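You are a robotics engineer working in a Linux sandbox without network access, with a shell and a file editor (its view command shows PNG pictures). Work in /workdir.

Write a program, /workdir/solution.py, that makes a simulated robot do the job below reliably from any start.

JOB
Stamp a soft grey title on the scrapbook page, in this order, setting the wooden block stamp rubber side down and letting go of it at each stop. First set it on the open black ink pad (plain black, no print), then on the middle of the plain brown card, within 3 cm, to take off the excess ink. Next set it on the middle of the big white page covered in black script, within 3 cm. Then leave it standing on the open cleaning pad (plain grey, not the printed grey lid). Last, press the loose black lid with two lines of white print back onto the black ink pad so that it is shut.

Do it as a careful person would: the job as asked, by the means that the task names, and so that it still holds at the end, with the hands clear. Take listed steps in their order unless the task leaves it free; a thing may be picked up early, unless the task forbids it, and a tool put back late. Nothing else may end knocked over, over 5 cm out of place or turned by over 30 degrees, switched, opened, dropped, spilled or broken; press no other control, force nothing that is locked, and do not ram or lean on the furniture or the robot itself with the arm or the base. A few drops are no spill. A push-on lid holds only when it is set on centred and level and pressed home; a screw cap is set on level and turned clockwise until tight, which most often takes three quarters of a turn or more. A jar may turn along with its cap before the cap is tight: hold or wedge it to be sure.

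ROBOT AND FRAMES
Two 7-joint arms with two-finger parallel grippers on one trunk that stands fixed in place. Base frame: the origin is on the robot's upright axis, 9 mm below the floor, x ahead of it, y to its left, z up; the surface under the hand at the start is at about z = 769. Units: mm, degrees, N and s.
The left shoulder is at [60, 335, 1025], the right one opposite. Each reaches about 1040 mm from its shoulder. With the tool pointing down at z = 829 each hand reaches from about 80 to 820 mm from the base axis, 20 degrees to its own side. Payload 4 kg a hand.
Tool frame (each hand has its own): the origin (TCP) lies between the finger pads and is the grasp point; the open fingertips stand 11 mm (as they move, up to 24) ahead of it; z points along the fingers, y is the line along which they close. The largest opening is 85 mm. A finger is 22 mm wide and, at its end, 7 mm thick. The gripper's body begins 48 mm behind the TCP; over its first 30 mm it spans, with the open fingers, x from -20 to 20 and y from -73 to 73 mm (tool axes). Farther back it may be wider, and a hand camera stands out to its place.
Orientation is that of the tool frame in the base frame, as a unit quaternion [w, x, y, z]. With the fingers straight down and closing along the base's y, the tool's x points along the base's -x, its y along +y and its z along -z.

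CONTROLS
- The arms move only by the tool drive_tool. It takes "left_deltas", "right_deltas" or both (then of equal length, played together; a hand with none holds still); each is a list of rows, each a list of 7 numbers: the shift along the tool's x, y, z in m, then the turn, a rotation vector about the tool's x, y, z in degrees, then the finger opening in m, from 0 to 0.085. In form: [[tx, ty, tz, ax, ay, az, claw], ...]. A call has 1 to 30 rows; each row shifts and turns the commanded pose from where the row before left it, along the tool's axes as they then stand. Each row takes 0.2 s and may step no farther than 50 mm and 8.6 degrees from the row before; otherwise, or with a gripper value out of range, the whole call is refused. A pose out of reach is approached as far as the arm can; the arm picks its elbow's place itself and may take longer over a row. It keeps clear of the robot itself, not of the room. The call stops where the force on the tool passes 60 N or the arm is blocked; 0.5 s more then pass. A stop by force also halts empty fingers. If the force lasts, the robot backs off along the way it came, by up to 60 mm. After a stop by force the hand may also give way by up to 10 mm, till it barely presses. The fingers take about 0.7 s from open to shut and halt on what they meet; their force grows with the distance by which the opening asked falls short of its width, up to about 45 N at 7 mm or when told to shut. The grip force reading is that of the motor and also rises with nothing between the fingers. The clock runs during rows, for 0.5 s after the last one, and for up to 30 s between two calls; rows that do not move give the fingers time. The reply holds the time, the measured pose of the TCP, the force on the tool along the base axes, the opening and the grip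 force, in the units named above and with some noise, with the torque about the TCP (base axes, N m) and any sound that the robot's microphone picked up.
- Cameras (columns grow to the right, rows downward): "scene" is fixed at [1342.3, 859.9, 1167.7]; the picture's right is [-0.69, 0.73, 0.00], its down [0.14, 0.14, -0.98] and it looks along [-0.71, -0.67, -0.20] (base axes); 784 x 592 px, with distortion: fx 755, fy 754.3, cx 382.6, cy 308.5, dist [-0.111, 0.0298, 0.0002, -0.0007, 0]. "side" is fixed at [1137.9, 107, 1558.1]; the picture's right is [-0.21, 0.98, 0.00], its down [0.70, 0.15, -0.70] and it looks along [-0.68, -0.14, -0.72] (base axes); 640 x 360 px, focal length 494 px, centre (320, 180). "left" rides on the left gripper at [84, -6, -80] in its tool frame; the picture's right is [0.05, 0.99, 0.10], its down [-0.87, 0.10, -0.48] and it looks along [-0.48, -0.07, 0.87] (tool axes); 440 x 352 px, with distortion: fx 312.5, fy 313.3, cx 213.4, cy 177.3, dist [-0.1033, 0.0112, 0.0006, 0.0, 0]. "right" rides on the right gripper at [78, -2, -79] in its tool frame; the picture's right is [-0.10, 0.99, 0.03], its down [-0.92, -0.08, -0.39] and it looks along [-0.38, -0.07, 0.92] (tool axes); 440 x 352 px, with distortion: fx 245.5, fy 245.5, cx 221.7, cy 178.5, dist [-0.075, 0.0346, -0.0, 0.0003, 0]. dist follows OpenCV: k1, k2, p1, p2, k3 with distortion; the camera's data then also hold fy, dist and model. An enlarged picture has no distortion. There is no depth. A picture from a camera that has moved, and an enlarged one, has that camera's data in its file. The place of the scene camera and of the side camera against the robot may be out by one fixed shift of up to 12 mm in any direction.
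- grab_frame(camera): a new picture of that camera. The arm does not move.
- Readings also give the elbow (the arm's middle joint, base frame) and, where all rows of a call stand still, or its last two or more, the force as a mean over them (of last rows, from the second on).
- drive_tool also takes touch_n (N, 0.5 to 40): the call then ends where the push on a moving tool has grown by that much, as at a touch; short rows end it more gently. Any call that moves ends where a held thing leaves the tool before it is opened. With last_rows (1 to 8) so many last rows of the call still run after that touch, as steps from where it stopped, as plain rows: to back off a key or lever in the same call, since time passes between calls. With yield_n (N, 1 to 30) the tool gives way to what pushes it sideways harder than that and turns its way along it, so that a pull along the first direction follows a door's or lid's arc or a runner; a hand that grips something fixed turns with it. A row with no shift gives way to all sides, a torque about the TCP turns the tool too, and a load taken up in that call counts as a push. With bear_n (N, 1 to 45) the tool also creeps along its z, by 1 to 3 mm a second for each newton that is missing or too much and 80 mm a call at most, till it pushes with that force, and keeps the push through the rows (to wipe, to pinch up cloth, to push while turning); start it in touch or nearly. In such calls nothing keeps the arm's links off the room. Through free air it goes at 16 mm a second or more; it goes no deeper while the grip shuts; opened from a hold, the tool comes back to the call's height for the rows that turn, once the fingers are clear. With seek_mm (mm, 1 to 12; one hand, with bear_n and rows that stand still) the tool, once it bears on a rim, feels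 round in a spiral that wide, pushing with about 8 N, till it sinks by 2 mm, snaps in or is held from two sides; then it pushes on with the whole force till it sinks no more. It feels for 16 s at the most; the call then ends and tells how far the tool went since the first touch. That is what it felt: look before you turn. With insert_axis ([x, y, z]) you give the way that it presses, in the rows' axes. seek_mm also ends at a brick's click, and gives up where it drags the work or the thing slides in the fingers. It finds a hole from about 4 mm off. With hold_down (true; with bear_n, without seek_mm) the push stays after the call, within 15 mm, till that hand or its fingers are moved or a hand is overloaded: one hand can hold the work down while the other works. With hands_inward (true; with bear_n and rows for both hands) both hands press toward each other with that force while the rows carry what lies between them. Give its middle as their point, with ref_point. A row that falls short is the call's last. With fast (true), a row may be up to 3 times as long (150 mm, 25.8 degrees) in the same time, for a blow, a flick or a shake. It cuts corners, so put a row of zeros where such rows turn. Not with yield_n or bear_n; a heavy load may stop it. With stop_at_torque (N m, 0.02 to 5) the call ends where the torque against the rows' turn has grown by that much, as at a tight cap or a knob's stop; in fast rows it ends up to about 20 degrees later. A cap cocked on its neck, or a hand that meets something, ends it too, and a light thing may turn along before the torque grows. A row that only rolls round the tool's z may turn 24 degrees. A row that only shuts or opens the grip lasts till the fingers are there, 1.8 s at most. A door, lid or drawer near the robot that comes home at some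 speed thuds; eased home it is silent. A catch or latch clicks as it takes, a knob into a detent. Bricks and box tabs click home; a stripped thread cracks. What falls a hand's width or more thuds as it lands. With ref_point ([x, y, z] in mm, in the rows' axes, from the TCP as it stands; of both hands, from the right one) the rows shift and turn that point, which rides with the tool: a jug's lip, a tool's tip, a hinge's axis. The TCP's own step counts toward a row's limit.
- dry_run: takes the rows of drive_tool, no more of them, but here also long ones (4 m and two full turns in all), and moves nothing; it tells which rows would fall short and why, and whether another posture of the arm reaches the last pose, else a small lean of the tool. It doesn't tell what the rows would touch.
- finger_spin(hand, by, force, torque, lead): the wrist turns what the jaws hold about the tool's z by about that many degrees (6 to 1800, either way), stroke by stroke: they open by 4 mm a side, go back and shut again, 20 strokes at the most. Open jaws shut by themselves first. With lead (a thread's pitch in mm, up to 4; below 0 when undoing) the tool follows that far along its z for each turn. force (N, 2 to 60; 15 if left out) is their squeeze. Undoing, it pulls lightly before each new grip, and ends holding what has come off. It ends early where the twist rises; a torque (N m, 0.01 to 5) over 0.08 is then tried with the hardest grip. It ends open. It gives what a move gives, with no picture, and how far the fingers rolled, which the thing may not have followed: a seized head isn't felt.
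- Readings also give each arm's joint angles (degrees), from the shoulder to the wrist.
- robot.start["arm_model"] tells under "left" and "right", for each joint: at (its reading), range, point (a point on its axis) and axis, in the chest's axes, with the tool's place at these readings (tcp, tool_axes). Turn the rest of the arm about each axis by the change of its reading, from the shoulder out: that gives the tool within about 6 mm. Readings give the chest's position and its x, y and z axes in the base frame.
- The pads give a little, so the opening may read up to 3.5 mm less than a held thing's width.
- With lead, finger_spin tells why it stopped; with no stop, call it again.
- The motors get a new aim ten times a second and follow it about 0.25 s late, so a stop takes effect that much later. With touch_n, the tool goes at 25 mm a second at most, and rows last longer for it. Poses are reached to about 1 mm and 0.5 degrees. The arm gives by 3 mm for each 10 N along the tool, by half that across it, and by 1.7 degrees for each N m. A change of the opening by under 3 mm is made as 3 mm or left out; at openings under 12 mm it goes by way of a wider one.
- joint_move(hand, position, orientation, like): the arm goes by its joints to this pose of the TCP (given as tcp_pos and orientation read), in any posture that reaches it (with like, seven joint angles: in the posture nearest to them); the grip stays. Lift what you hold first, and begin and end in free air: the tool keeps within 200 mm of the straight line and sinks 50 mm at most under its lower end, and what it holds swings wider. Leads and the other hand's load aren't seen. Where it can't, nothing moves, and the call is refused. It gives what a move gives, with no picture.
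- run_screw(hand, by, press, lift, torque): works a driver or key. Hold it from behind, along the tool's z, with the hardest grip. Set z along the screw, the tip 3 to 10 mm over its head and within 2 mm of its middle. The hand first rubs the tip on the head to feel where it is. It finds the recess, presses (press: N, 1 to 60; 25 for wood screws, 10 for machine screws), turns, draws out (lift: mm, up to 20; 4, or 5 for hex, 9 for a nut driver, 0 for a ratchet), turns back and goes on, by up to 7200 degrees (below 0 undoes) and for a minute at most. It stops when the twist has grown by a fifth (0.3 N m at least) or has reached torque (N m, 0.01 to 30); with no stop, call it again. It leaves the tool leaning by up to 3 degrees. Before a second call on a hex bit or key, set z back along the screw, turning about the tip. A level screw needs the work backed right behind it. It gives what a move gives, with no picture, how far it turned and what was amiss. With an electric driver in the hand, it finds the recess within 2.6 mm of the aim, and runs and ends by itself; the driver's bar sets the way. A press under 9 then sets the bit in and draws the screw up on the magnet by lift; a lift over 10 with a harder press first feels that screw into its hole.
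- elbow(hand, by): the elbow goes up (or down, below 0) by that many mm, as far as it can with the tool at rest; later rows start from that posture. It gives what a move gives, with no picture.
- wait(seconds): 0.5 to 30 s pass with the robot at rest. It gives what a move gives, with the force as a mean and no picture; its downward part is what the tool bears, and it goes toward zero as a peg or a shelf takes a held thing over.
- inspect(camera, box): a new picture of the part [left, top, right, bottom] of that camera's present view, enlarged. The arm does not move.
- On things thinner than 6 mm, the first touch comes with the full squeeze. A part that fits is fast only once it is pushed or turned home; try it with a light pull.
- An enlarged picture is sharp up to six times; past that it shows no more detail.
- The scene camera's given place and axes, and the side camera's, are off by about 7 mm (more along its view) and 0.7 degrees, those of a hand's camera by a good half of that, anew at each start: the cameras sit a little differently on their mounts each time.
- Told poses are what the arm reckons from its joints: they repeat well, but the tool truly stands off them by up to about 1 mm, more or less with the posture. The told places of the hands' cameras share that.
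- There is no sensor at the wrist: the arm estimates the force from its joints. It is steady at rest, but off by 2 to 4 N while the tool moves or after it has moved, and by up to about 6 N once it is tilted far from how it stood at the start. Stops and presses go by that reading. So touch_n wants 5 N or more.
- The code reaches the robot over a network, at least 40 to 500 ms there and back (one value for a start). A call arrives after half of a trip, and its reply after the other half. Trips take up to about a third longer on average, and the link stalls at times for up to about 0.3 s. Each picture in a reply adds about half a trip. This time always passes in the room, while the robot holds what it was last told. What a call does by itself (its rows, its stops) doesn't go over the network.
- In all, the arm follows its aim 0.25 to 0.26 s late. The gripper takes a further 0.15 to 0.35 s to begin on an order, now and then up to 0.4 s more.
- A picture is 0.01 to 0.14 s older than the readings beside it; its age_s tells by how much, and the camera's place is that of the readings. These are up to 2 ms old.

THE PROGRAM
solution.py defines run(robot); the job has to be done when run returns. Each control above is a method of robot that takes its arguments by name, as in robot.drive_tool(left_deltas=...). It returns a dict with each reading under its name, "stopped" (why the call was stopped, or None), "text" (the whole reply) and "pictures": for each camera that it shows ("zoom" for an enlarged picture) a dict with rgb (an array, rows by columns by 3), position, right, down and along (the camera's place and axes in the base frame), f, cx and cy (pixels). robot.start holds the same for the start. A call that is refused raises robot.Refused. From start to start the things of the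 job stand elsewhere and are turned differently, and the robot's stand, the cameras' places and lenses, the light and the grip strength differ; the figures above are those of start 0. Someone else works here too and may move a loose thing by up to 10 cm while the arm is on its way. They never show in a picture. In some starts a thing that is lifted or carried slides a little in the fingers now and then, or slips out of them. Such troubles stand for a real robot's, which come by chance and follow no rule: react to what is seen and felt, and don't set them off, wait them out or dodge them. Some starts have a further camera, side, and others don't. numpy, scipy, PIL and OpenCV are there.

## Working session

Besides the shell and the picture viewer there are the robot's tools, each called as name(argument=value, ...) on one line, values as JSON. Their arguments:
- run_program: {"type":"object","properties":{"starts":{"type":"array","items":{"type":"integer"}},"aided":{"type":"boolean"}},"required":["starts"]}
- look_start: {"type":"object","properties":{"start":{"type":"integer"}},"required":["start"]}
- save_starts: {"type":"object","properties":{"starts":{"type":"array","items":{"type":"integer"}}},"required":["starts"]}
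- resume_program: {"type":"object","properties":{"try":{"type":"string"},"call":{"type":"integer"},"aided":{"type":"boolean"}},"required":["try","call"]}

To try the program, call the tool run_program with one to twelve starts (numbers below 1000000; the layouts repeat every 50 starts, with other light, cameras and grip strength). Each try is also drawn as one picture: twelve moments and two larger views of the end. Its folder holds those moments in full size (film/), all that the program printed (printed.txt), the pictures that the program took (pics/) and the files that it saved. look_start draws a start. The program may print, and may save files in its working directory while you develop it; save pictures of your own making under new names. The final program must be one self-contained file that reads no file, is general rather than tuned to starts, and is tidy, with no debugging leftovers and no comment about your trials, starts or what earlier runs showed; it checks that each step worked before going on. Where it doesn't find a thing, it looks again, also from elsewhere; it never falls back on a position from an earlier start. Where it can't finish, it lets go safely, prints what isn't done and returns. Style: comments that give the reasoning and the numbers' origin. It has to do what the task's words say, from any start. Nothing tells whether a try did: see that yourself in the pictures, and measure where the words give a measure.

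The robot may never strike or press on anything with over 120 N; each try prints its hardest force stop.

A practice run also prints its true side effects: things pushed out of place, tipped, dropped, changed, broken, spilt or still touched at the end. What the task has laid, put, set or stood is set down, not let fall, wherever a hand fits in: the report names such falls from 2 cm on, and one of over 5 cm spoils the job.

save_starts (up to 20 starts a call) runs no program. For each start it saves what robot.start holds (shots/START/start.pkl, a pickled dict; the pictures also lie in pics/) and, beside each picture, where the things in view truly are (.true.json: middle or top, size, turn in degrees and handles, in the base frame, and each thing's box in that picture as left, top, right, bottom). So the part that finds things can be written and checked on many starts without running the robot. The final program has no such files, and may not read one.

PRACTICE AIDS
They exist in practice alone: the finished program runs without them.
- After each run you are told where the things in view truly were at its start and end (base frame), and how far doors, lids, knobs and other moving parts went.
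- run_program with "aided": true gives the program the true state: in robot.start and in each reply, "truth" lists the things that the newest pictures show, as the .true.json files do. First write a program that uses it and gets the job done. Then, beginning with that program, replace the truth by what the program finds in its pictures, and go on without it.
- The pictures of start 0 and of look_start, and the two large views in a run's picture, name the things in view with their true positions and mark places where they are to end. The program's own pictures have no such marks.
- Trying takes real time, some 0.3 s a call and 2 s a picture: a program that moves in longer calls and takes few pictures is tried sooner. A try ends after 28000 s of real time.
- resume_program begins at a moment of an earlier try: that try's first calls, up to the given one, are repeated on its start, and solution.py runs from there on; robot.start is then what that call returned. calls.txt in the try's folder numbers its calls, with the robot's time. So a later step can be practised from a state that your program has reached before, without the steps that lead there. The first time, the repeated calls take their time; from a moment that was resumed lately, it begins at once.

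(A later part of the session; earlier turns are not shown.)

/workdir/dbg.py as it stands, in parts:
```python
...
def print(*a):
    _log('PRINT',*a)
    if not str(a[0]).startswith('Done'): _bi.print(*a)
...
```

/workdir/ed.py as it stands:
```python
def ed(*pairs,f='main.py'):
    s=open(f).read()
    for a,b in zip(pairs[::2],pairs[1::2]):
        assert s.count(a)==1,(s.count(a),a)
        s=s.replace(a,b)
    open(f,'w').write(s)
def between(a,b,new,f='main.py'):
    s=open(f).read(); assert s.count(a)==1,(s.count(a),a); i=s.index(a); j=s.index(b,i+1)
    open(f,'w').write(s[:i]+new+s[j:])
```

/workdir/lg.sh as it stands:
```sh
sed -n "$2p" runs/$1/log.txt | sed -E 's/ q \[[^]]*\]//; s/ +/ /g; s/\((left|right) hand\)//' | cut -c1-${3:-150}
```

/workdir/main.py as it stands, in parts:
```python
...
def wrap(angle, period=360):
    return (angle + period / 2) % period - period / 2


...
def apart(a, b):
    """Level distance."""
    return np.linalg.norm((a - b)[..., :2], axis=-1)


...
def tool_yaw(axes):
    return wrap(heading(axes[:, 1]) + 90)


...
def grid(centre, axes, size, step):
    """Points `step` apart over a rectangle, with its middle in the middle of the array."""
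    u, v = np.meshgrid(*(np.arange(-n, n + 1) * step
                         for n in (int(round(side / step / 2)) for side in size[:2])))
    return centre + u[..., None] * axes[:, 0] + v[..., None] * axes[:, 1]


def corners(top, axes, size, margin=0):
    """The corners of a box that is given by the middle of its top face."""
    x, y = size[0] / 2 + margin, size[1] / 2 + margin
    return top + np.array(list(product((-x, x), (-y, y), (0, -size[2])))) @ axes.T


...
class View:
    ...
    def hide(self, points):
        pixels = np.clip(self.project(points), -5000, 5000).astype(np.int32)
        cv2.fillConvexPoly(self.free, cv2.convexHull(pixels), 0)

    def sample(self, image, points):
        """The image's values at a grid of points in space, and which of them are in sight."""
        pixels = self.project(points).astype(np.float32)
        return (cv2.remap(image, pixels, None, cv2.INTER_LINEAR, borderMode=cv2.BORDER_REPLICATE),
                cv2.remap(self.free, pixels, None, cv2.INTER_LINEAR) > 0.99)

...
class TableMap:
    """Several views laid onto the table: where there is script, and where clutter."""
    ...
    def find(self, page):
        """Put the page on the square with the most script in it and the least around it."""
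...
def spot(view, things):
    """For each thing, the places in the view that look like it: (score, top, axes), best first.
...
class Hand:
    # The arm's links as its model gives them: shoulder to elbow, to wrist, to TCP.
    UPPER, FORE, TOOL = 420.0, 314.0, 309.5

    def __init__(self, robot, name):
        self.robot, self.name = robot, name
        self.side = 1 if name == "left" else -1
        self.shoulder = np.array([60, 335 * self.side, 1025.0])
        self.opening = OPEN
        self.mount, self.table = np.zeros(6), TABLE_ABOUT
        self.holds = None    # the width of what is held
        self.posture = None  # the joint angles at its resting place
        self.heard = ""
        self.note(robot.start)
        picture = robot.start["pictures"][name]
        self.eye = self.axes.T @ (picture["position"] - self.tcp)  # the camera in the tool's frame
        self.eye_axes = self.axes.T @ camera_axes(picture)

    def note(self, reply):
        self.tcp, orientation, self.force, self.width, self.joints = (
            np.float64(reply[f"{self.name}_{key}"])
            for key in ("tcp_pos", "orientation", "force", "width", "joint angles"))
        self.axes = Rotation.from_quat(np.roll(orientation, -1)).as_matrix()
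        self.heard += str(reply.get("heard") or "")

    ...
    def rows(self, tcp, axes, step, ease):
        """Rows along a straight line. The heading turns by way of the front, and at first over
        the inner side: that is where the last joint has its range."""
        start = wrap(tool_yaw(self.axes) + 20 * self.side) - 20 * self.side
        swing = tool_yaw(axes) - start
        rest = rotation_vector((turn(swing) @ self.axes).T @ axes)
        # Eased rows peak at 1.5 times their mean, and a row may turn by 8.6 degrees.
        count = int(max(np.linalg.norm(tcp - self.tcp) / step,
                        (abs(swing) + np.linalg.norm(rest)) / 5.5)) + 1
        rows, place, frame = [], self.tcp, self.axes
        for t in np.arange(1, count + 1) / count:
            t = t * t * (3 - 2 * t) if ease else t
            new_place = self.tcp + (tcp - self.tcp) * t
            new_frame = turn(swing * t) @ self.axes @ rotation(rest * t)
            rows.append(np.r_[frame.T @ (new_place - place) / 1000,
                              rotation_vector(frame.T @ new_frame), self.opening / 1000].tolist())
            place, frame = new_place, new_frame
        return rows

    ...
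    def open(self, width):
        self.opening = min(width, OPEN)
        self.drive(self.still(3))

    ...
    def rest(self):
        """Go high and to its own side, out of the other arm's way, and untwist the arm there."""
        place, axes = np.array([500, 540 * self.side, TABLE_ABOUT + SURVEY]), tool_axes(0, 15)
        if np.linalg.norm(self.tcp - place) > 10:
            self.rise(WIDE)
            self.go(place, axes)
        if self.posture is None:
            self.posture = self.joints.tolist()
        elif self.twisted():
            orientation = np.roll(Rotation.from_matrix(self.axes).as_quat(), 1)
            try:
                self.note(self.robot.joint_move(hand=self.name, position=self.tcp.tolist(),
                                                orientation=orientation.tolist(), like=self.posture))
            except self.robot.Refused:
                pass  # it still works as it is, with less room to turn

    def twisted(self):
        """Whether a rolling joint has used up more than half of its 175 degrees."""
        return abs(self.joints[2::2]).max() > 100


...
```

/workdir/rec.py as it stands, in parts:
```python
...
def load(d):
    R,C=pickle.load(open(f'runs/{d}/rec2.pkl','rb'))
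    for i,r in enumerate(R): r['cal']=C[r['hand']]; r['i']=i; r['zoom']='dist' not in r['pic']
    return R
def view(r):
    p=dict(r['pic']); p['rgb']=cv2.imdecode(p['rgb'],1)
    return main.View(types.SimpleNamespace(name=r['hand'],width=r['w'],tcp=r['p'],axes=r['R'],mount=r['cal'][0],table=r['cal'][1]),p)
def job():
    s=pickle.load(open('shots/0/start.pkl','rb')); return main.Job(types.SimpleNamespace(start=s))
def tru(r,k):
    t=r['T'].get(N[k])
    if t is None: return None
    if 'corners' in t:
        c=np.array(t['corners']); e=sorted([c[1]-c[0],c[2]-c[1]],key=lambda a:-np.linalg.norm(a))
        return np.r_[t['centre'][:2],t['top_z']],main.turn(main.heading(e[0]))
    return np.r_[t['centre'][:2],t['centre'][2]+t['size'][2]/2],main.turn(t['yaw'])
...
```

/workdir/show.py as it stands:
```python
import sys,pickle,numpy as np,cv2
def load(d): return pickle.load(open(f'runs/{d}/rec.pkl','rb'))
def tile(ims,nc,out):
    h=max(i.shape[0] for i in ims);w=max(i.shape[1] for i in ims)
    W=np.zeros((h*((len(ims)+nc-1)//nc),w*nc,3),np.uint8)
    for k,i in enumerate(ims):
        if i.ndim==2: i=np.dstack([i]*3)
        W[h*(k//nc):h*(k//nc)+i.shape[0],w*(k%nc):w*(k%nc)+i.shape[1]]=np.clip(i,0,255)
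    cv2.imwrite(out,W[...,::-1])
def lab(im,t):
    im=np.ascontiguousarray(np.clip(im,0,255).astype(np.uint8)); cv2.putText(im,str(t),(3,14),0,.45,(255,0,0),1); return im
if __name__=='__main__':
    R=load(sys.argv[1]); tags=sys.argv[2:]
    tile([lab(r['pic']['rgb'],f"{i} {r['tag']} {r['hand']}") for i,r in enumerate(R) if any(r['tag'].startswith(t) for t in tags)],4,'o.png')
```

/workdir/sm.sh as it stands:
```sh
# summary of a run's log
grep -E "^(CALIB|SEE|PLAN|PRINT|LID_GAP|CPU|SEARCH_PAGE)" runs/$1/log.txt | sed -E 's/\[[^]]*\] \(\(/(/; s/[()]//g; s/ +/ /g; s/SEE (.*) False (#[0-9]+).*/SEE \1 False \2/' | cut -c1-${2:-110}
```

```bash
cd /workdir && sh sm.sh 018_start5; cat > t5.py <<'E'
from rec import *
import sys
R=load(sys.argv[1]); print([(r['i'],r['tag']) for r in R if r['tag']=='page'][:4], len(R))
P=[r for r in R if r['tag']=='page'][:4]
J=job(); V=[view(r) for r in P]; M=main.TableMap(V)
for l in (.9,.8,.7,.6,.5,.4):
    J.page.least=l
    if M.find(J.page): print(l,J.page.top,tru(P[-1],'page')[0]); break
tile([v.rgb-8 for v in V]+[cv2.resize(M.script*255,(352,352))],3,'o.png')
E
python3 t5.py 018_start5
```

```text
CALIBRATE left True [ 1.53 -0.04 -1.63 -0.19 0.07 -0.07] 756.3 true 756.0
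CALIBRATE right True [-1.86 -1.32 8.46 0.13 -0.22 -0.21] 755.0 true 756.0
PRINT Stopped: the page wasn't found. Not done: finding the things; setting the stamp on the ink pad; setting 
CPU 11 pics 54
[(22, 'page'), (23, 'page'), (24, 'page'), (25, 'page')] 54
0.5 [ 615.97 -167.56  754.97] [ 614. -167.  756.]
```

View /workdir/o.png

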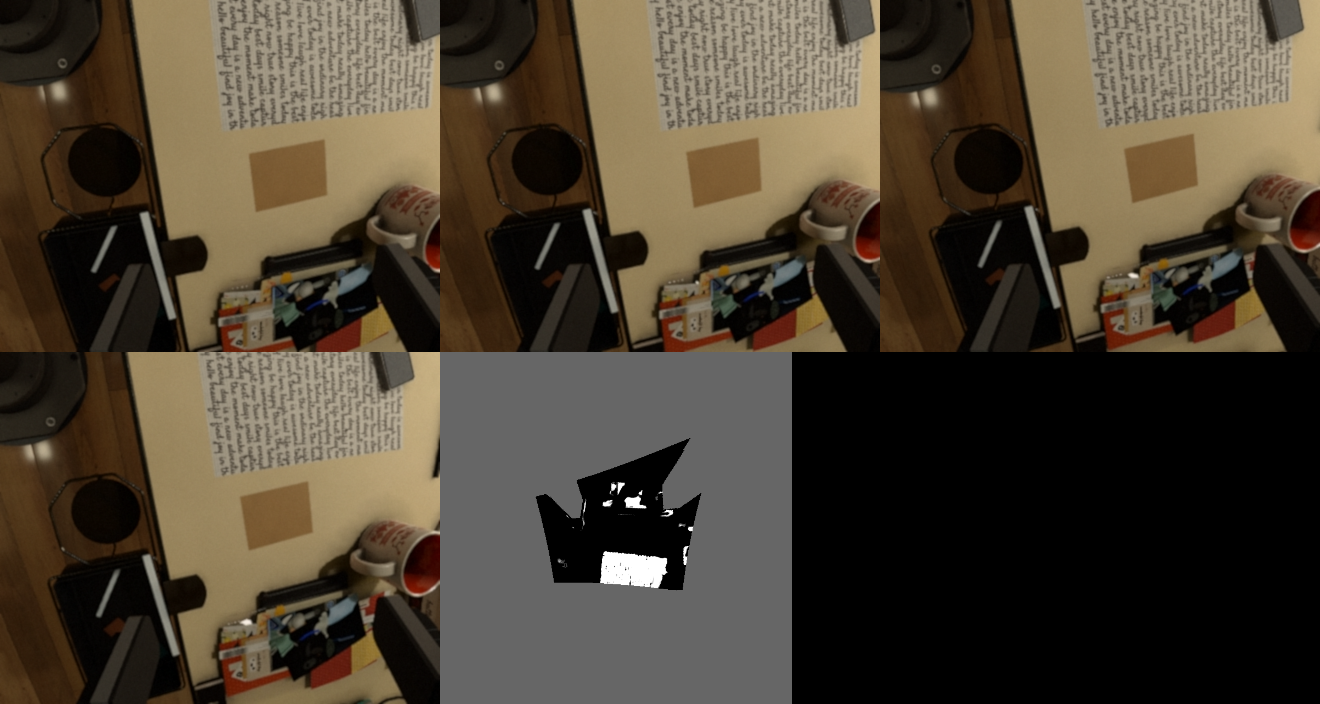

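```bash
cd /workdir && sed -E 's/ +/ /g; s/F \[[^]]*\]//' runs/018_start5/log.txt | cut -c1-170 | sed -n 14,75p
```

```text
 14 39.3 d right 28 [499.0, -287.5, 1007.9] 128 3  w 85.2 q [ 46 66 117 91 -65 117 -175] {'right hand out of reach, approached as far as the arm can': 'row 3 (row 3: join
 15 40.3 j right 0 [499.0, -287.3, 1007.9] 128 3  w 85.2 q [ 46 66 117 91 -65 117 -175] ['hand', 'position', 'orientation', 'like'] 
 16 42.0 d left 5 [499.1, 470.4, 1058.7] 0 25  w 85.2 q [-38 6 -15 103 -11 48 29] 
 18 45.7 d left 13 [499.9, 149.7, 1057.2] 0 25  w 85.2 q [ 1 11 -35 100 26 52 -47] 
 20 49.0 d left 11 [761.4, 150.1, 1058.2] 0 36  w 85.2 q [ 5 38 -28 65 39 52 -40] 
 22 52.8 d left 13 [760.2, 470.5, 1059.2] 0 36  w 85.2 q [-36 39 -40 68 25 45 -2] 
 24 56.1 d left 11 [500.0, 538.8, 1058.6] 0 15  w 85.2 q [-65 22 -50 87 13 64 15] 
 25 57.4 d right 28 [497.0, -291.9, 1007.7] 127 3  w 85.2 q [ 45 65 117 92 -64 117 -176] {'right hand out of reach, approached as far as the arm can': 'row 3 (row 3: join
 26 58.8 d right 28 [495.5, -296.7, 1006.7] 126 3  w 85.2 q [ 45 66 118 93 -65 117 -175] {'right hand out of reach, approached as far as the arm can': 'row 3 (row 3: join
 27 60.1 d right 28 [494.2, -300.4, 1006.8] 125 3  w 85.2 q [ 44 66 118 93 -65 117 -176] {'right hand out of reach, approached as far as the arm can': 'row 3 (row 3: join
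 28 61.5 d right 27 [492.1, -304.9, 1006.8] 124 3  w 85.2 q [ 44 66 118 94 -65 117 -175] {'right hand out of reach, approached as far as the arm can': 'row 3 (row 3: join
 29 62.4 j right 0 [492.1, -304.8, 1006.6] 124 3  w 85.2 q [ 44 66 118 94 -65 117 -175] ['hand', 'position', 'orientation', 'like'] 
 30 64.0 d right 29 [489.9, -309.8, 1006.1] 122 3  w 85.2 q [ 43 66 119 95 -65 117 -175] {'right hand out of reach, approached as far as the arm can': 'row 4 (row 4: join
 31 65.5 d right 29 [487.9, -313.6, 1006.2] 121 3  w 85.2 q [ 43 66 119 96 -65 117 -175] {'right hand out of reach, approached as far as the arm can': 'row 4 (row 4: join
 32 67.0 d right 29 [485.7, -317.1, 1004.9] 120 3  w 85.2 q [ 43 66 119 96 -65 117 -176] {'right hand out of reach, approached as far as the arm can': 'row 4 (row 4: join
 33 68.6 d right 28 [483.7, -322.1, 1004.9] 119 3  w 85.2 q [ 42 65 119 97 -64 117 -175] {'right hand out of reach, approached as far as the arm can': 'row 4 (row 4: join
 35 70.1 d right 28 [482.9, -322.4, 1005.0] 119 3  w 85.2 q [ 42 65 119 97 -64 117 -176] {'right hand out of reach, approached as far as the arm can': 'row 2 (row 2: join
 36 71.2 d right 28 [481.5, -322.0, 1004.0] 119 3  w 85.2 q [ 42 66 120 98 -64 117 -175] {'right hand out of reach, approached as far as the arm can': 'row 2 (row 2: join
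 37 72.3 d right 28 [480.6, -322.8, 1003.8] 118 3  w 85.2 q [ 42 66 120 98 -65 117 -175] {'right hand out of reach, approached as far as the arm can': 'row 2 (row 2: join
 38 73.5 d right 28 [479.2, -322.3, 1003.9] 117 3  w 85.2 q [ 42 66 120 98 -65 117 -175] {'right hand out of reach, approached as far as the arm can': 'row 2 (row 2: join
 40 75.0 d right 30 [479.2, -322.4, 1003.8] 117 3  w 85.2 q [ 42 66 120 98 -65 117 -175] {'right hand out of reach, approached as far as the arm can': 'row 2 (row 2: join
 41 76.1 d right 30 [479.6, -323.1, 1003.0] 117 3  w 85.2 q [ 42 66 120 98 -65 117 -175] {'right hand out of reach, approached as far as the arm can': 'row 2 (row 2: join
 42 77.3 d right 30 [479.6, -323.2, 1003.1] 117 4  w 85.2 q [ 42 66 120 99 -65 117 -176] {'right hand out of reach, approached as far as the arm can': 'row 2 (row 2: join
 43 78.4 d right 30 [478.6, -323.8, 1001.7] 117 4  w 85.2 q [ 42 66 120 99 -65 117 -175] {'right hand out of reach, approached as far as the arm can': 'row 2 (row 2: join
 45 79.9 d right 30 [479.6, -325.1, 1002.0] 116 4  w 85.2 q [ 42 66 120 99 -65 117 -176] {'right hand out of reach, approached as far as the arm can': 'row 2 (row 2: join
 46 81.1 d right 30 [479.1, -326.3, 1001.8] 116 4  w 85.2 q [ 42 66 120 99 -65 117 -176] {'right hand out of reach, approached as far as the arm can': 'row 2 (row 2: join
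 47 82.2 d right 30 [479.4, -327.6, 1002.2] 116 4  w 85.2 q [ 41 66 120 99 -65 117 -176] {'right hand out of reach, approached as far as the arm can': 'row 2 (row 2: join
 48 83.3 d right 30 [480.1, -328.3, 1000.8] 116 4  w 85.2 q [ 41 66 120 99 -65 117 -176] {'right hand out of reach, approached as far as the arm can': 'row 2 (row 2: join
 50 85.5 d right 26 [477.7, -332.2, 1000.8] 115 4  w 85.2 q [ 41 66 120 100 -65 117 -175] {'right hand out of reach, approached as far as the arm can': 'row 3 (row 3: joi
 51 86.8 d right 26 [476.5, -336.3, 1000.7] 114 4  w 85.2 q [ 40 66 121 100 -65 117 -176] {'right hand out of reach, approached as far as the arm can': 'row 3 (row 3: joi
 52 88.1 d right 26 [474.9, -341.0, 1000.5] 113 4  w 85.2 q [ 40 66 121 101 -65 117 -175] {'right hand out of reach, approached as far as the arm can': 'row 3 (row 3: joi
 53 89.3 d right 25 [474.4, -342.8, 999.9] 113 4  w 85.2 q [ 40 66 121 101 -65 117 -176] {'right hand out of reach, approached as far as the arm can': 'row 2 (row 2: join
 54 90.2 j right 0 [474.4, -342.7, 1000.0] 113 4  w 85.2 q [ 40 66 121 101 -65 117 -176] ['hand', 'position', 'orientation', 'like'] 
 55 95.6 d left 23 [545.6, -73.1, 968.5] -41 25  w 85.2 q [ 13 39 -45 83 40 47 -27] 
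 57 99.5 d left 14 [566.8, -110.5, 897.8] -92 10  w 85.2 q [ 20 62 -55 50 41 77 34] 
 59 102.6 d left 10 [561.1, -26.8, 899.9] -85 45  w 85.2 q [-19 65 -72 92 38 32 37] 
 61 107.3 d left 18 [577.5, -103.1, 898.6] -42 5  w 85.2 q [ 28 58 -37 47 32 77 -13] 
 63 109.7 d left 18 [549.0, -98.8, 899.1] -29 16  w 85.2 q [ 27 46 -32 73 35 53 -36] {'left hand out of reach, approached as far as the arm can': 'row 6 (row 6: the arm w
 64 110.8 d left 13 [549.6, -99.9, 899.0] -29 16  w 85.2 q [ 27 47 -32 73 35 53 -36] {'left hand out of reach, approached as far as the arm can': 'row 2 (row 2: the arm w
 65 111.9 d left 13 [549.6, -99.9, 899.1] -29 16  w 85.2 q [ 27 47 -32 73 35 53 -36] {'left hand out of reach, approached as far as the arm can': 'row 2 (row 2: the arm w
 66 113.1 d left 13 [549.6, -99.9, 899.1] -29 16  w 85.2 q [ 27 47 -32 73 35 53 -36] {'left hand out of reach, approached as far as the arm can': 'row 2 (row 2: the arm w
 68 116.4 d left 11 [569.9, -85.1, 898.0] 8 5  w 85.2 q [ 32 55 -24 51 25 75 -61] 
 70 120.1 d left 13 [560.4, -88.3, 899.3] -42 15  w 85.2 q [ 22 49 -38 71 35 56 -20] 
CALIBRATE left True [ 1.53 -0.04 -1.63 -0.19 0.07 -0.07] 756.3 true 756.0
 72 124.1 d left 8 [560.4, -88.4, 986.2] -42 15  w 85.2 q [ 22 44 -39 62 31 67 -16] 
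 73 129.6 d left 24 [498.6, 540.1, 1058.9] 0 15  w 85.2 q [-56 18 -35 87 5 64 22] 
 74 131.0 d right 25 [472.8, -347.2, 999.9] 111 4  w 85.2 q [ 39 66 121 102 -65 117 -175] {'right hand out of reach, approached as far as the arm can': 'row 3 (row 3: joi
 75 132.1 d right 25 [472.2, -349.0, 999.6] 111 4  w 85.2 q [ 39 66 121 102 -65 117 -175] {'right hand out of reach, approached as far as the arm can': 'row 2 (row 2: joi
 76 133.2 d right 25 [471.5, -350.5, 999.7] 110 4  w 85.2 q [ 38 66 121 102 -65 117 -176] {'right hand out of reach, approached as far as the arm can': 'row 2 (row 2: joi
 77 134.4 d right 25 [471.3, -351.8, 999.6] 110 4  w 85.2 q [ 38 66 121 102 -65 117 -176] {'right hand out of reach, approached as far as the arm can': 'row 2 (row 2: joi
 78 135.3 j right 0 [471.3, -351.8, 999.5] 110 4  w 85.2 q [ 38 66 121 102 -65 117 -176] ['hand', 'position', 'orientation', 'like'] 
 79 136.5 d right 23 [470.2, -352.3, 998.4] 110 4  w 85.2 q [ 38 66 121 103 -65 117 -176] {'right hand out of reach, approached as far as the arm can': 'row 2 (row 2: joi
 80 137.6 d right 23 [468.7, -352.0, 997.5] 109 4  w 85.2 q [ 38 66 122 103 -65 117 -175] {'right hand out of reach, approached as far as the arm can': 'row 2 (row 2: joi
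 81 138.8 d right 23 [468.6, -351.6, 996.3] 109 4  w 85.2 q [ 38 66 122 104 -66 118 -176] {'right hand out of reach, approached as far as the arm can': 'row 2 (row 2: joi
 82 139.9 d right 23 [467.8, -352.6, 995.3] 109 4  w 85.2 q [ 38 66 122 104 -66 117 -175] {'right hand out of reach, approached as far as the arm can': 'row 2 (row 2: joi
 84 141.4 d right 30 [467.8, -352.5, 994.3] 108 4  w 85.2 q [ 38 66 122 104 -66 117 -175] {'right hand out of reach, approached as far as the arm can': 'row 2 (row 2: joi
 85 142.6 d right 30 [466.4, -352.1, 994.4] 108 4  w 85.2 q [ 38 66 122 105 -66 117 -175] {'right hand out of reach, approached as far as the arm can': 'row 2 (row 2: joi
 86 143.7 d right 30 [465.5, -352.7, 993.1] 108 4  w 85.2 q [ 38 67 122 105 -66 117 -175] {'right hand out of reach, approached as far as the arm can': 'row 2 (row 2: joi
 87 144.8 d right 30 [465.3, -352.7, 991.8] 107 4  w 85.2 q [ 38 67 122 105 -66 117 -176] {'right hand out of reach, approached as far as the arm can': 'row 2 (row 2: joi
 89 146.5 d right 30 [463.9, -352.1, 991.2] 107 5  w 85.2 q [ 38 67 123 106 -66 118 -176] {'right hand out of reach, approached as far as the arm can': 'row 3 (row 3: joi
 90 148.1 d right 4 [462.1, -354.7, 989.7] 106 5  w 85.2 q [ 38 67 123 107 -66 118 -175] 
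 91 149.4 d right 30 [460.1, -354.4, 988.3] 105 5  w 85.2 q [ 38 67 123 108 -66 117 -176] {'right hand out of reach, approached as far as the arm can': 'row 3 (row 3: joi
```

```bash
cd /workdir && sed -E 's/ +/ /g; s/F \[[^]]*\]//' runs/018_start5/log.txt | cut -c1-330 | sed -n 1,13p; python3 - <<'E'
import pickle,glob,numpy as np,main
from scipy.spatial.transform import Rotation
for i in range(35):
    s=pickle.load(open(f'shots/{i}/start.pkl','rb'))
    print(i,*[ (np.round(s[h+'_tcp_pos']).astype(int).tolist(), round(main.tool_yaw(Rotation.from_quat(np.roll(s[h+'_orientation'],-1)).as_matrix())), np.round(s[h+'_joint angles']).astype(int).tolist()) for h in('left','right')])
print([j['range'] for j in s['arm_model']['right']['joints']] if 'joints' in s['arm_model']['right'] else s['arm_model']['right'])
E
```

```text
 1 6.7 d left 30 [500.1, 515.4, 1053.6] -13 14  w 85.2 q [-40 17 -16 88 -5 65 41] 
 2 9.0 d left 8 [499.7, 540.0, 1058.6] 0 15  w 85.2 q [-40 16 -12 88 -4 64 30] 
 3 15.8 d right 30 [522.5, -148.1, 977.2] 24 0  w 85.2 q [20 29 -1 81 0 70 3] 
 4 22.5 d right 30 [522.4, -148.4, 998.4] -172 0  w 85.2 q [ 50 33 48 80 -24 78 -173] 
 5 24.8 d right 8 [522.9, -147.9, 999.4] -180 0  w 85.2 q [ 55 36 59 80 -31 81 -176] 
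 6 28.0 d right 30 [516.1, -236.7, 1011.6] 140 3  w 85.2 q [ 49 65 114 83 -66 118 -175] {'right hand out of reach, approached as far as the arm can': 'row 12 (row 12: joint 6, 7 at its end (1 is at the shoulder); short by 13.0 mm and 7.0 degrees)'}
 7 28.9 d right 8 [516.1, -236.6, 1011.9] 140 3  w 85.2 q [ 49 65 114 83 -65 117 -175] {'right hand out of reach, approached as far as the arm can': 'row 1 (row 1: joint 6, 7 at its end (1 is at the shoulder); short by 9.0 mm and 4.0 degrees)'}
 8 30.5 d right 30 [513.5, -245.1, 1010.5] 138 3  w 85.2 q [ 49 65 114 85 -65 117 -176] {'right hand out of reach, approached as far as the arm can': 'row 4 (row 4: joint 6, 7 at its end (1 is at the shoulder); short by 5.0 mm and 3.0 degrees)'}
 9 32.0 d right 30 [511.1, -253.9, 1010.1] 136 3  w 85.2 q [ 48 65 115 86 -65 117 -175] {'right hand out of reach, approached as far as the arm can': 'row 4 (row 4: joint 6, 7 at its end (1 is at the shoulder); short by 5.0 mm and 3.0 degrees)'}
 10 33.5 d right 29 [507.9, -262.1, 1009.2] 134 3  w 85.2 q [ 48 65 115 88 -65 117 -176] {'right hand out of reach, approached as far as the arm can': 'row 4 (row 4: joint 6, 7 at its end (1 is at the shoulder); short by 5.0 mm and 3.0 degrees)'}
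 11 35.1 d right 29 [505.3, -270.0, 1009.0] 132 3  w 85.2 q [ 47 65 116 89 -65 117 -175] {'right hand out of reach, approached as far as the arm can': 'row 4 (row 4: joint 6, 7 at its end (1 is at the shoulder); short by 5.0 mm and 3.0 degrees)'}
 12 36.6 d right 29 [502.4, -279.0, 1008.5] 130 3  w 85.2 q [ 46 65 116 90 -65 117 -175] {'right hand out of reach, approached as far as the arm can': 'row 4 (row 4: joint 6, 7 at its end (1 is at the shoulder); short by 5.0 mm and 3.0 degrees)'}
 13 38.0 d right 28 [500.9, -282.9, 1008.1] 129 3  w 85.2 q [ 46 66 117 91 -65 117 -175] {'right hand out of reach, approached as far as the arm can': 'row 3 (row 3: joint 6, 7 at its end (1 is at the shoulder); short by 4.0 mm and 2.0 degrees)'}
0 ([519, 163, 1028], -180, [-4, 31, -40, 76, 20, 80, 144]) ([481, -252, 995], 180, [-33, 37, -73, 92, 36, 78, 135])
1 ([527, 130, 998], -180, [4, 33, -32, 76, 17, 76, 143]) ([502, -210, 1042], -180, [-20, 32, -60, 80, 28, 83, 141])
2 ([429, 166, 1066], -180, [-2, 16, -34, 87, 9, 80, 147]) ([492, -230, 1049], -180, [-18, 26, -49, 82, 20, 81, 149])
3 ([508, 193, 1048], -180, [-8, 27, -40, 77, 17, 82, 148]) ([510, -187, 1011], -180, [-10, 30, -45, 81, 22, 77, 144])
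4 ([495, 226, 1042], -180, [-17, 26, -47, 82, 19, 80, 149]) ([493, -230, 1066], 180, [-25, 31, -65, 79, 28, 87, 142])
5 ([505, 202, 999], 180, [-16, 33, -54, 84, 27, 76, 140]) ([523, -148, 960], -180, [-1, 35, -38, 82, 22, 70, 141])
6 ([529, 125, 982], -180, [2, 36, -38, 76, 22, 76, 139]) ([472, -269, 1011], 180, [-38, 39, -81, 92, 39, 83, 134])
7 ([528, 132, 991], -180, [2, 34, -36, 76, 20, 76, 142]) ([493, -229, 1020], 180, [-26, 34, -66, 85, 31, 80, 139])
8 ([520, 158, 1010], -180, [0, 31, -35, 78, 18, 77, 145]) ([506, -198, 989], -180, [-13, 32, -48, 85, 24, 74, 143])
9 ([445, 116, 1038], -180, [3, 23, -39, 84, 15, 78, 137]) ([509, -189, 1027], -180, [-9, 29, -42, 80, 19, 79, 146])
10 ([518, 165, 965], -180, [-4, 34, -40, 84, 22, 70, 142]) ([528, -338, 1007], -180, [-40, 45, -79, 82, 44, 88, 144])
11 ([519, 161, 1033], -180, [-3, 30, -39, 75, 19, 81, 145]) ([492, -234, 1014], -180, [-27, 35, -67, 87, 32, 80, 138])
12 ([434, 154, 1068], -180, [-1, 18, -36, 85, 10, 81, 145]) ([464, -283, 1038], 180, [-41, 37, -84, 90, 37, 86, 136])
13 ([522, 152, 973], -180, [-2, 34, -38, 81, 21, 72, 142]) ([505, -320, 980], 180, [-40, 42, -75, 90, 41, 80, 141])
14 ([513, 179, 976], -180, [-11, 35, -50, 84, 27, 73, 138]) ([521, -153, 1026], -180, [-1, 31, -38, 75, 19, 80, 144])
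15 ([472, 270, 1071], -180, [-13, 17, -28, 84, 8, 81, 164]) ([516, -169, 975], -180, [-6, 33, -42, 83, 22, 72, 142])
16 ([535, 91, 963], -180, [14, 36, -24, 74, 14, 72, 143]) ([463, -285, 1037], -180, [-42, 38, -84, 90, 37, 86, 136])
17 ([494, 226, 979], -180, [-23, 34, -60, 90, 30, 73, 139]) ([434, -153, 1063], 180, [-3, 18, -39, 86, 12, 80, 143])
18 ([490, 235, 1006], -180, [-20, 28, -49, 88, 21, 74, 148]) ([474, -266, 1012], -180, [-36, 34, -73, 91, 33, 80, 139])
19 ([480, 254, 996], 180, [-18, 24, -40, 92, 16, 70, 155]) ([432, -156, 1069], -180, [-4, 18, -40, 85, 12, 81, 144])
20 ([450, 95, 1072], -180, [14, 22, -26, 76, 10, 84, 140]) ([526, -340, 1008], -180, [38, 34, 67, 86, -31, 81, -150])
21 ([440, 136, 1055], -180, [1, 20, -38, 84, 13, 79, 141]) ([514, -277, 973], -180, [-30, 38, -63, 89, 34, 75, 143])
22 ([436, 146, 1067], -180, [0, 19, -36, 84, 11, 81, 143]) ([474, -267, 1070], -180, [-36, 31, -74, 83, 30, 88, 143])
23 ([447, 106, 1036], -180, [10, 23, -30, 83, 12, 77, 140]) ([523, -261, 1027], 180, [-25, 33, -58, 80, 28, 82, 147])
24 ([503, 206, 1056], -180, [-13, 27, -47, 78, 20, 83, 147]) ([418, -192, 1070], -180, [-21, 18, -56, 90, 15, 81, 144])
25 ([530, 118, 1003], -180, [6, 34, -34, 73, 18, 78, 142]) ([486, -244, 998], 180, [-23, 28, -52, 90, 23, 73, 147])
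26 ([558, 285, 980], -180, [-21, 36, -45, 79, 26, 75, 154]) ([484, -248, 1046], -180, [-29, 31, -66, 84, 28, 83, 143])
27 ([513, 177, 961], -180, [-7, 33, -42, 86, 23, 70, 142]) ([528, -293, 984], 180, [-30, 38, -61, 85, 33, 77, 147])
28 ([477, 260, 997], -180, [-26, 27, -53, 92, 22, 72, 149]) ([504, -203, 995], -180, [-13, 31, -47, 85, 23, 74, 144])
29 ([548, 306, 968], -180, [-28, 38, -54, 83, 31, 74, 151]) ([508, -193, 988], 180, [-12, 32, -48, 85, 24, 74, 142])
30 ([512, 182, 1034], 180, [-10, 31, -48, 78, 23, 81, 143]) ([529, -336, 1014], -180, [-40, 44, -78, 81, 43, 88, 144])
31 ([519, 162, 1038], -180, [-5, 31, -43, 74, 21, 82, 143]) ([527, -340, 1012], -180, [38, 33, 66, 85, -30, 81, -150])
32 ([501, 210, 1046], -180, [-11, 26, -42, 80, 17, 81, 150]) ([471, -271, 1055], 180, [-38, 34, -78, 86, 33, 87, 140])
33 ([497, 220, 1052], -180, [-15, 26, -46, 80, 19, 82, 150]) ([496, -222, 996], -180, [-16, 29, -46, 88, 21, 73, 147])
34 ([537, 271, 965], -180, [-23, 37, -52, 85, 30, 73, 148]) ([514, -177, 1022], 180, [-7, 30, -43, 79, 21, 79, 144])
{'at': [-7.26, 30.49, -43.26, 78.72, 20.79, 78.76, 143.9], 'range': [[-175.0, 175.0], [-126.0, 126.0], [-175.0, 175.0], [2.0, 145.0], [-175.0, 175.0], [-117.0, 117.0], [-175.0, 175.0]], 'point': [[60.0, -330.0, -128.4], [59.3, -335.3, 0.0], [164.4, -355.1, 181.3], [267.1, -363.5, 364.8], [429.4, -238.3, 326.6], [513.4, -177.1, 306.1], [513.6, -176.9, 138.7]], 'axis': [[0.0, 0.0, 1.0], [0.1263, 0.992, 0.0], [-0.5033, 0.0641, -0.8618], [-0.4939, 0.797, 0.3477], [-0.7939, -0.5764, 0.1937], [-0.5877, 0.8091, -0.0006], [-0.0014, -0.0003, 1.0]], 'slides': [False, False, False, False, False, False, False], 'tcp': [513.8, -176.9, -3.4], 'tool_axes': [[-1.0, 0.0019, -0.0014], [0.0019, 1.0, 0.0003], [0.0014, 0.0003, -1.0]]}
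```

```bash
cd /workdir && python3 - <<'E'
from ed import *
ed('''        """Rows along a straight line. The heading turns by way of the front, and at first over
        the inner side: that is where the last joint has its range."""
        start = wrap(tool_yaw(self.axes) + 20 * self.side) - 20 * self.side
        swing = tool_yaw(axes) - start
''','''        """Rows along a straight line. The heading turns by way of the front; from straight
        back, it goes the way that unwinds the last joint."""
        bias = 5 * self.side * np.sign(self.joints[6])
        swing = wrap(tool_yaw(axes) + bias) - wrap(tool_yaw(self.axes) + bias)
''',
'''        self.posture = None  # the joint angles at its resting place
''','',
'''        self.holds = None    # the width''','''        self.holds = None  # the width''',
'''    UPPER, FORE, TOOL = 420.0, 314.0, 309.5
''','''    UPPER, FORE, TOOL = 420.0, 314.0, 309.5
    EASY = [-40, 15, -10, 90, 0, 65, 30]  # joint angles: elbow up, the rolling joints near zero
''')
between('''        if self.posture is None:''','''            except self.robot.Refused:
                pass''','''        if self.twisted():
            orientation = np.roll(Rotation.from_matrix(axes).as_quat(), 1)
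            try:
                self.note(self.robot.joint_move(hand=self.name, position=place.tolist(),
                                                orientation=orientation.tolist(), like=self.EASY))
''')
E
grep -n "missed" runs/018_start4/log.txt; n=$(grep -n "missed" runs/018_start4/log.txt | cut -d: -f1); sh lg.sh 018_start4 $((n-14)),$((n+12)) 200; grep -n "MOVED kraft" runs/018_start28/log.txt
```

```text
74:PRINT Trouble with the stamp: the fingers missed the stamp. Looking again.
PLAN stamp>ink pad 0.6 right q0 lean 19
 77 149.2 d right 10 [555.7, 4.0, 887.9] 70 19 F [-1.8, 0.2, 0.1] w 85.2 
 78 150.5 d right 3 [555.7, 4.0, 887.9] 70 19 F [-1.8, 0.2, -0.1] w 85.2 
SEARCH #36 0.94
SEARCH #36 0.88
REFINE #37 1.00
SEE stamp True #37 [553.43 45.29 784.57] ((70.3), (26.0), (0.0)) ERR [0.43 1.29 0.57] yaw 0.3 tilt 0.0/0
 81 153.3 d right 4 [551.6, 40.1, 881.2] 71 19 F [0.1, -0.5, 0.6] w 40.1 
 82 155.4 d right 7 [551.4, 40.6, 824.1] 70 19 F [-0.4, -0.3, -0.6] w 40.1 
 MOVED road trip stamp [553.0, 44.0, 771.0] 70.0 -> [611.0, 48.0, 771.0] 70.0 0
 83 158.7 d right 12 [551.2, 40.1, 790.9] 70 19 F [-0.8, -0.6, 0.0] w 40.1 ['touch_n'] 
 84 160.3 d right 3 [551.4, 40.3, 791.2] 70 19 F [-0.7, -0.5, -0.1] w 31.9 
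 85 163.0 d right 8 [551.4, 40.1, 795.0] 70 19 F [1.4, -0.5, -0.2] w 16.1 ['touch_n'] 
 86 164.0 d right 2 [551.4, 40.0, 794.9] 70 19 F [1.1, -0.4, 0.0] w 16.1 
PRINT Trouble with the stamp: the fingers missed the stamp. Looking again.
 87 165.7 d right 3 [551.4, 40.1, 794.9] 70 19 F [1.4, -0.5, -0.2] w 31.9 
 88 168.2 d right 9 [551.6, 39.9, 888.5] 70 19 F [-0.1, -0.1, 0.3] w 31.9 
 89 170.6 d right 9 [551.1, 40.0, 988.4] 70 19 F [0.4, -0.4, 0.1] w 85.2 
 90 173.1 d right 9 [521.9, -5.4, 988.6] 38 25 F [0.0, -0.9, 0.2] w 85.2 
SEARCH #38 0.94
SEARCH #38 0.90
REFINE #39 1.00
SEE stamp True #39 [611.83 50.14 784.57] ((70.1), (26.0), (0.0)) ERR [0.83 2.14 0.57] yaw 0.1 tilt 0.0/0
 93 176.7 d right 7 [651.7, 7.4, 987.4] 32 25 F [-0.2, -1.4, 0.4] w 85.2 
SPOT #40 [[(0.75, [686.0, 56.0])]]
OUTLINE #41 [ 0.28 -2.39 0. ] 1.70
SEE ink pad True #41 [688.52 56.51 770.57] ((91.7), (12.0), (0.0)) ERR [0.52 1.51 0.57] yaw -0.3 tilt 0.0/0
139:      MOVED kraft card [645.0, -454.0, 755.0] None -> [646.0, -459.0, 754.0] None None
```

```bash
cd /workdir && sh lg.sh 018_start28 128,146 170; cat > t6.py <<'E'
from rec import *
from main import *
import sys
ims=[]
for d in sys.argv[1:]:
    R=load(d); J=job()
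    H=[r for r in R if r['tag']=='held stamp' and not r['zoom']][1::2]
    for r in H:
        v=view(r)
        for t in J.blocks+[J.page]: t.top,t.axes=r['known'][t.name]
        t=min((J.pad,J.card,J.cleaner,J.page),key=lambda t:apart(t.top,r['p']))
        st=tru(r,'stamp'); v.hide(corners(st[0],st[1],J.stamp.size,2))
        ims.append(lab(cv2.resize((v.rgb-8)*np.dstack([1+0*v.free,1+0*v.free,2-v.free]),None,fx=.6,fy=.6),t.name))
        if t is J.page: continue
        f=spot(v,[t])[t]
        print(d,t.name,[(round(s,2),round(apart(p,t.top))) for s,p,a in f[:3]], 'seen',v.sample(v.grey,grid(t.top,t.axes,t.size,2))[1].mean().round(2))
tile(ims[:16],4,'o.png')
E
python3 t6.py 018_start{28,26,3,4} 016_start{13,14,33}
```

```text
REFINE #52 0.97
SEAT_IN_HAND #52 [2.38 0.34 5.22] d [0.04 0.61 0.76] [-0.18 0.08 -0.2 ] ERR [-0.46 -0.61 0.16] yaw 0.5 tilt 0.4/0
 124 248.2 d right 7 [641.4, -454.4, 795.8] 9 19 F [-1.1, -0.8, 1.1] w 44.0 
 MOVED road trip stamp [582.0, -464.0, 788.0] -81.0 -> [645.0, -454.0, 779.0] -81.0 0
SEARCH #54 0.94
REFINE #54 0.98
SEAT_IN_HAND #54 [2.48 0.56 5.15] d [ 0.1 0.22 -0.07] [0.01 0.01 0.02] ERR [-0.16 0.09 -0.01] yaw 0.1 tilt 0.3/0
 127 250.6 d right 3 [642.1, -454.8, 789.6] 9 19 F [-0.1, -0.7, 0.6] w 44.0 
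 MOVED road trip stamp [645.0, -454.0, 779.0] -81.0 -> [646.0, -454.0, 770.0] -81.0 1
 128 252.0 d right 3 [642.2, -454.3, 787.1] 9 19 F [0.3, 0.0, 3.2] w 44.0 ['touch_n'] 
 MOVED road trip stamp [646.0, -454.0, 770.0] -81.0 -> [646.0, -454.0, 768.0] -81.0 1
 MOVED kraft card [645.0, -454.0, 755.0] None -> [646.0, -459.0, 754.0] None None
 129 253.8 d right 3 [642.2, -454.5, 786.3] 9 19 F [-0.1, -0.5, 1.2] w 59.9 
 130 256.4 d right 9 [641.5, -455.4, 884.0] 9 19 F [0.4, -1.0, 0.2] w 59.9 
 131 257.8 d right 3 [623.3, -446.0, 884.2] 9 19 F [-0.6, 0.4, 0.2] w 84.8 
SEARCH #55 0.95
SEARCH #55 0.89
REFINE #56 1.00
SEE stamp True #56 [ 645.99 -453.81 780.34] ((99.0), (26.0), (0.0)) ERR [-0.01 0.19 -0.66] yaw -0.0 tilt 0.0/0
018_start28 ink pad [(0.23, 3)] seen 0.22
018_start28 brown card [(0.29, 1)] seen 0.49
018_start28 cleaning pad [(0.19, 1)] seen 0.15
018_start26 ink pad [(0.27, 109), (0.24, 3)] seen 0.21
018_start26 brown card [(0.28, 1)] seen 0.37
018_start26 cleaning pad [(0.23, 134)] seen 0.14
018_start3 ink pad [(0.26, 3)] seen 0.23
018_start3 brown card [(0.3, 0)] seen 0.38
018_start3 cleaning pad [(0.24, 18), (0.23, 75), (0.23, 78)] seen 0.21
018_start4 ink pad [(0.23, 2)] seen 0.28
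018_start4 brown card [(0.24, 1)] seen 0.35
018_start4 cleaning pad [(0.2, 1)] seen 0.24
016_start13 ink pad [(0.25, 2)] seen 0.28
016_start13 brown card [(0.28, 1)] seen 0.39
016_start13 cleaning pad [(0.22, 2)] seen 0.22
016_start14 ink pad [] seen 0.18
016_start14 brown card [(0.18, 1)] seen 0.49
016_start14 cleaning pad [(0.17, 1)] seen 0.24
016_start33 ink pad [(0.26, 3)] seen 0.22
016_start33 brown card [(0.23, 1)] seen 0.37
016_start33 cleaning pad [(0.18, 2)] seen 0.14
```

View /workdir/o.png

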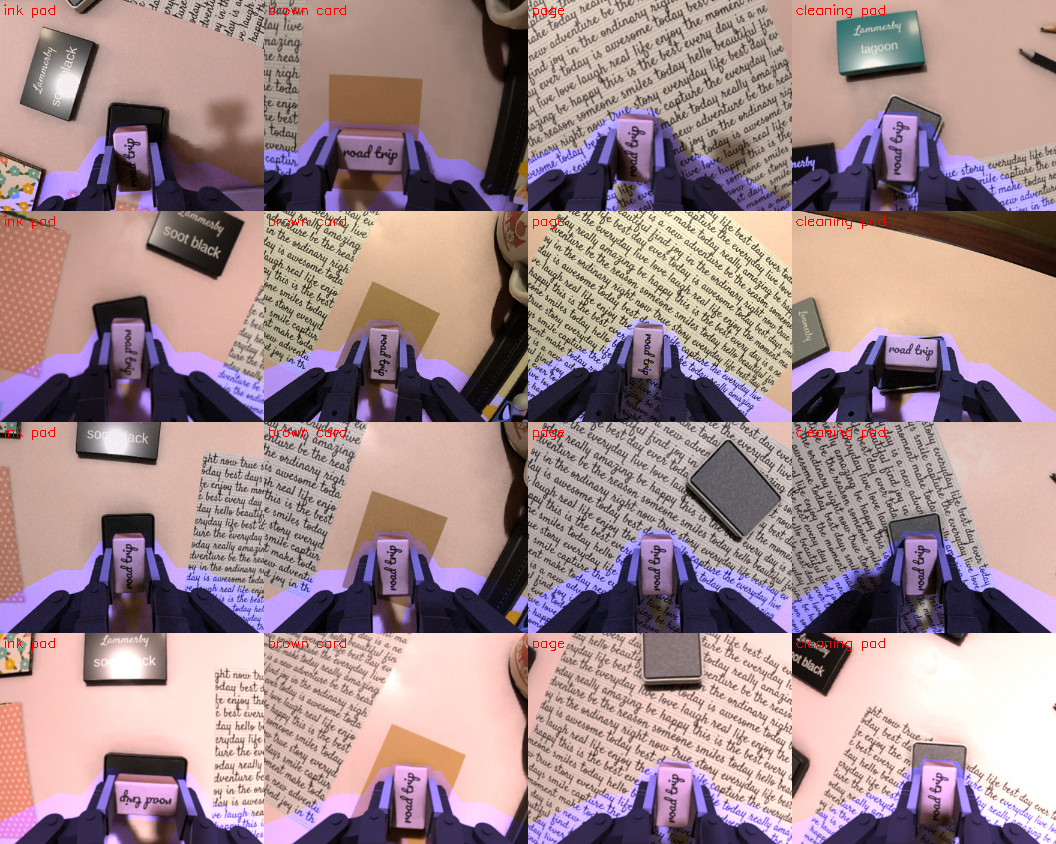

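```bash
cd /workdir && for f in runs/*/log.txt; do grep -H MOVED $f | grep -v -E "road trip stamp|black ink pad lid" | cut -c1-150; done | head -30; ls runs | tr '\n' ' '
```

```text
runs/006_start14/log.txt:      MOVED black paper pennant [992.0, 630.0, 784.0] None -> [1008.0, 626.0, 783.0] None None
runs/006_start14/log.txt:      MOVED black paper pennant [1008.0, 626.0, 783.0] None -> [992.0, 630.0, 784.0] None None
runs/006_start14/log.txt:      MOVED black paper pennant [992.0, 630.0, 784.0] None -> [1008.0, 626.0, 783.0] None None
runs/006_start14/log.txt:      MOVED kraft card [929.0, 458.0, 769.0] None -> [931.0, 463.0, 769.0] None None
runs/006_start14/log.txt:      MOVED black paper pennant [1008.0, 626.0, 783.0] None -> [992.0, 630.0, 784.0] None None
runs/006_start14/log.txt:      MOVED black paper pennant [992.0, 630.0, 784.0] None -> [1008.0, 626.0, 783.0] None None
runs/006_start14/log.txt:      MOVED black paper pennant [1008.0, 626.0, 783.0] None -> [992.0, 630.0, 784.0] None None
runs/006_start14/log.txt:      MOVED black paper pennant [992.0, 630.0, 784.0] None -> [1008.0, 626.0, 783.0] None None
runs/006_start14/log.txt:      MOVED black paper pennant [1008.0, 626.0, 783.0] None -> [992.0, 630.0, 784.0] None None
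runs/006_start14/log.txt:      MOVED black paper pennant [992.0, 630.0, 784.0] None -> [1008.0, 626.0, 783.0] None None
runs/006_start14/log.txt:      MOVED kraft card [930.0, 462.0, 769.0] None -> [931.0, 471.0, 769.0] None None
runs/006_start14/log.txt:      MOVED script scrapbook page [844.0, 246.0, 769.0] None -> [845.0, 286.0, 769.0] None None
runs/006_start14/log.txt:      MOVED kraft card [931.0, 471.0, 769.0] None -> [931.0, 477.0, 769.0] None None
runs/006_start14/log.txt:      MOVED script scrapbook page [845.0, 286.0, 769.0] None -> [845.0, 292.0, 769.0] None None
runs/006_start14/log.txt:      MOVED kraft card [931.0, 477.0, 769.0] None -> [933.0, 483.0, 769.0] None None
runs/006_start14/log.txt:      MOVED script scrapbook page [845.0, 292.0, 769.0] None -> [846.0, 299.0, 769.0] None None
runs/006_start14/log.txt:      MOVED kraft card [933.0, 483.0, 769.0] None -> [935.0, 496.0, 769.0] None None
runs/006_start14/log.txt:      MOVED script scrapbook page [846.0, 299.0, 769.0] None -> [846.0, 312.0, 769.0] None None
runs/006_start17/log.txt:      MOVED black paper pennant [399.0, -634.0, 773.0] None -> [416.0, -638.0, 774.0] None None
runs/006_start17/log.txt:      MOVED black paper pennant [416.0, -638.0, 774.0] None -> [399.0, -634.0, 773.0] None None
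runs/006_start17/log.txt:      MOVED black paper pennant [399.0, -634.0, 773.0] None -> [416.0, -638.0, 774.0] None None
runs/006_start17/log.txt:      MOVED black paper pennant [416.0, -638.0, 774.0] None -> [399.0, -634.0, 773.0] None None
runs/006_start17/log.txt:      MOVED black paper pennant [399.0, -634.0, 773.0] None -> [416.0, -638.0, 774.0] None None
runs/006_start17/log.txt:      MOVED black paper pennant [416.0, -638.0, 774.0] None -> [399.0, -634.0, 773.0] None None
runs/006_start17/log.txt:      MOVED black paper pennant [399.0, -634.0, 773.0] None -> [416.0, -638.0, 774.0] None None
runs/006_start17/log.txt:      MOVED black paper pennant [416.0, -638.0, 774.0] None -> [399.0, -634.0, 773.0] None None
runs/006_start17/log.txt:      MOVED black paper pennant [399.0, -634.0, 773.0] None -> [416.0, -638.0, 774.0] None None
runs/006_start17/log.txt:      MOVED black paper pennant [416.0, -638.0, 774.0] None -> [399.0, -634.0, 773.0] None None
runs/006_start17/log.txt:      MOVED black paper pennant [399.0, -634.0, 773.0] None -> [416.0, -638.0, 774.0] None None
runs/006_start17/log.txt:      MOVED black paper pennant [416.0, -638.0, 774.0] None -> [399.0, -634.0, 773.0] None None
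003_start0 004_start0 005_start0 006_start1 006_start14 006_start17 006_start26 007_start14 008_start14 009_start1 009_start10 009_start13 009_start17 009_start19 009_start2 009_start21 009_start26 009_start28 009_start33 010_start13 011_start1 012_start1 013_start1 014_start1 015_start1 016_start13 016_start14 016_start28 016_start33 017_start10 017_start28 018_start26 018_start28 018_start3 018_start4 018_start5 
```

```bash
cd /workdir && for f in runs/009*/log.txt runs/01[6-8]*/log.txt; do grep -H MOVED $f | grep -v -E "road trip stamp|black ink pad lid|pennant" | sed 's/runs.//; s/.log.txt: *MOVED//; s/None//g; s/\.0//g' | cut -c1-120; done | head -40
```

```text
009_start13 kraft card [583, -517, 761]  -> [582, -520, 761]  
009_start13 black ink pad [719, -98, 767] -120 -> [716, -99, 767] -120 0
009_start19 black ink pad [684, 62, 774] 95 -> [682, 60, 774] 95 0
009_start33 kraft card [657, -436, 758]  -> [659, -443, 758]  
009_start33 black ink pad [705, 38, 764] -55 -> [702, 37, 764] -55 0
016_start13 black ink pad [719, -99, 767] -120 -> [722, -98, 767] -121 0
016_start14 black ink pad [778, 41, 775] -149 -> [781, 39, 775] -149 0
016_start14 black ink pad [782, 39, 775] -149 -> [781, 41, 775] -149 0
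016_start33 black ink pad [704, 36, 764] -56 -> [707, 37, 764] -56 0
017_start10 black ink pad [609, 5, 768] 180 -> [609, -1, 768] -180 0
017_start10 black ink pad [609, -1, 768] -180 -> [608, 2, 769] -180 0
017_start10 script scrapbook page [646, -265, 763]  -> [651, -267, 763]  
017_start10 stamp cleaning pad [784, -403, 769] -87 -> [789, -406, 769] -87 0
017_start10 paper burnisher [511, 2, 766] -53 -> [513, 0, 766] -52 0
017_start10 kraft card [569, -481, 763]  -> [572, -482, 763]  
018_start26 black ink pad [648, 63, 774] 34 -> [650, 62, 774] 34 0
018_start28 kraft card [645, -454, 755]  -> [646, -459, 754]  
018_start28 black ink pad [729, 58, 760] 109 -> [730, 60, 760] 109 0
018_start28 black ink pad [731, 61, 760] 109 -> [729, 61, 760] 109 0
018_start3 black ink pad [643, 7, 773] 9 -> [645, 7, 773] 9 0
```

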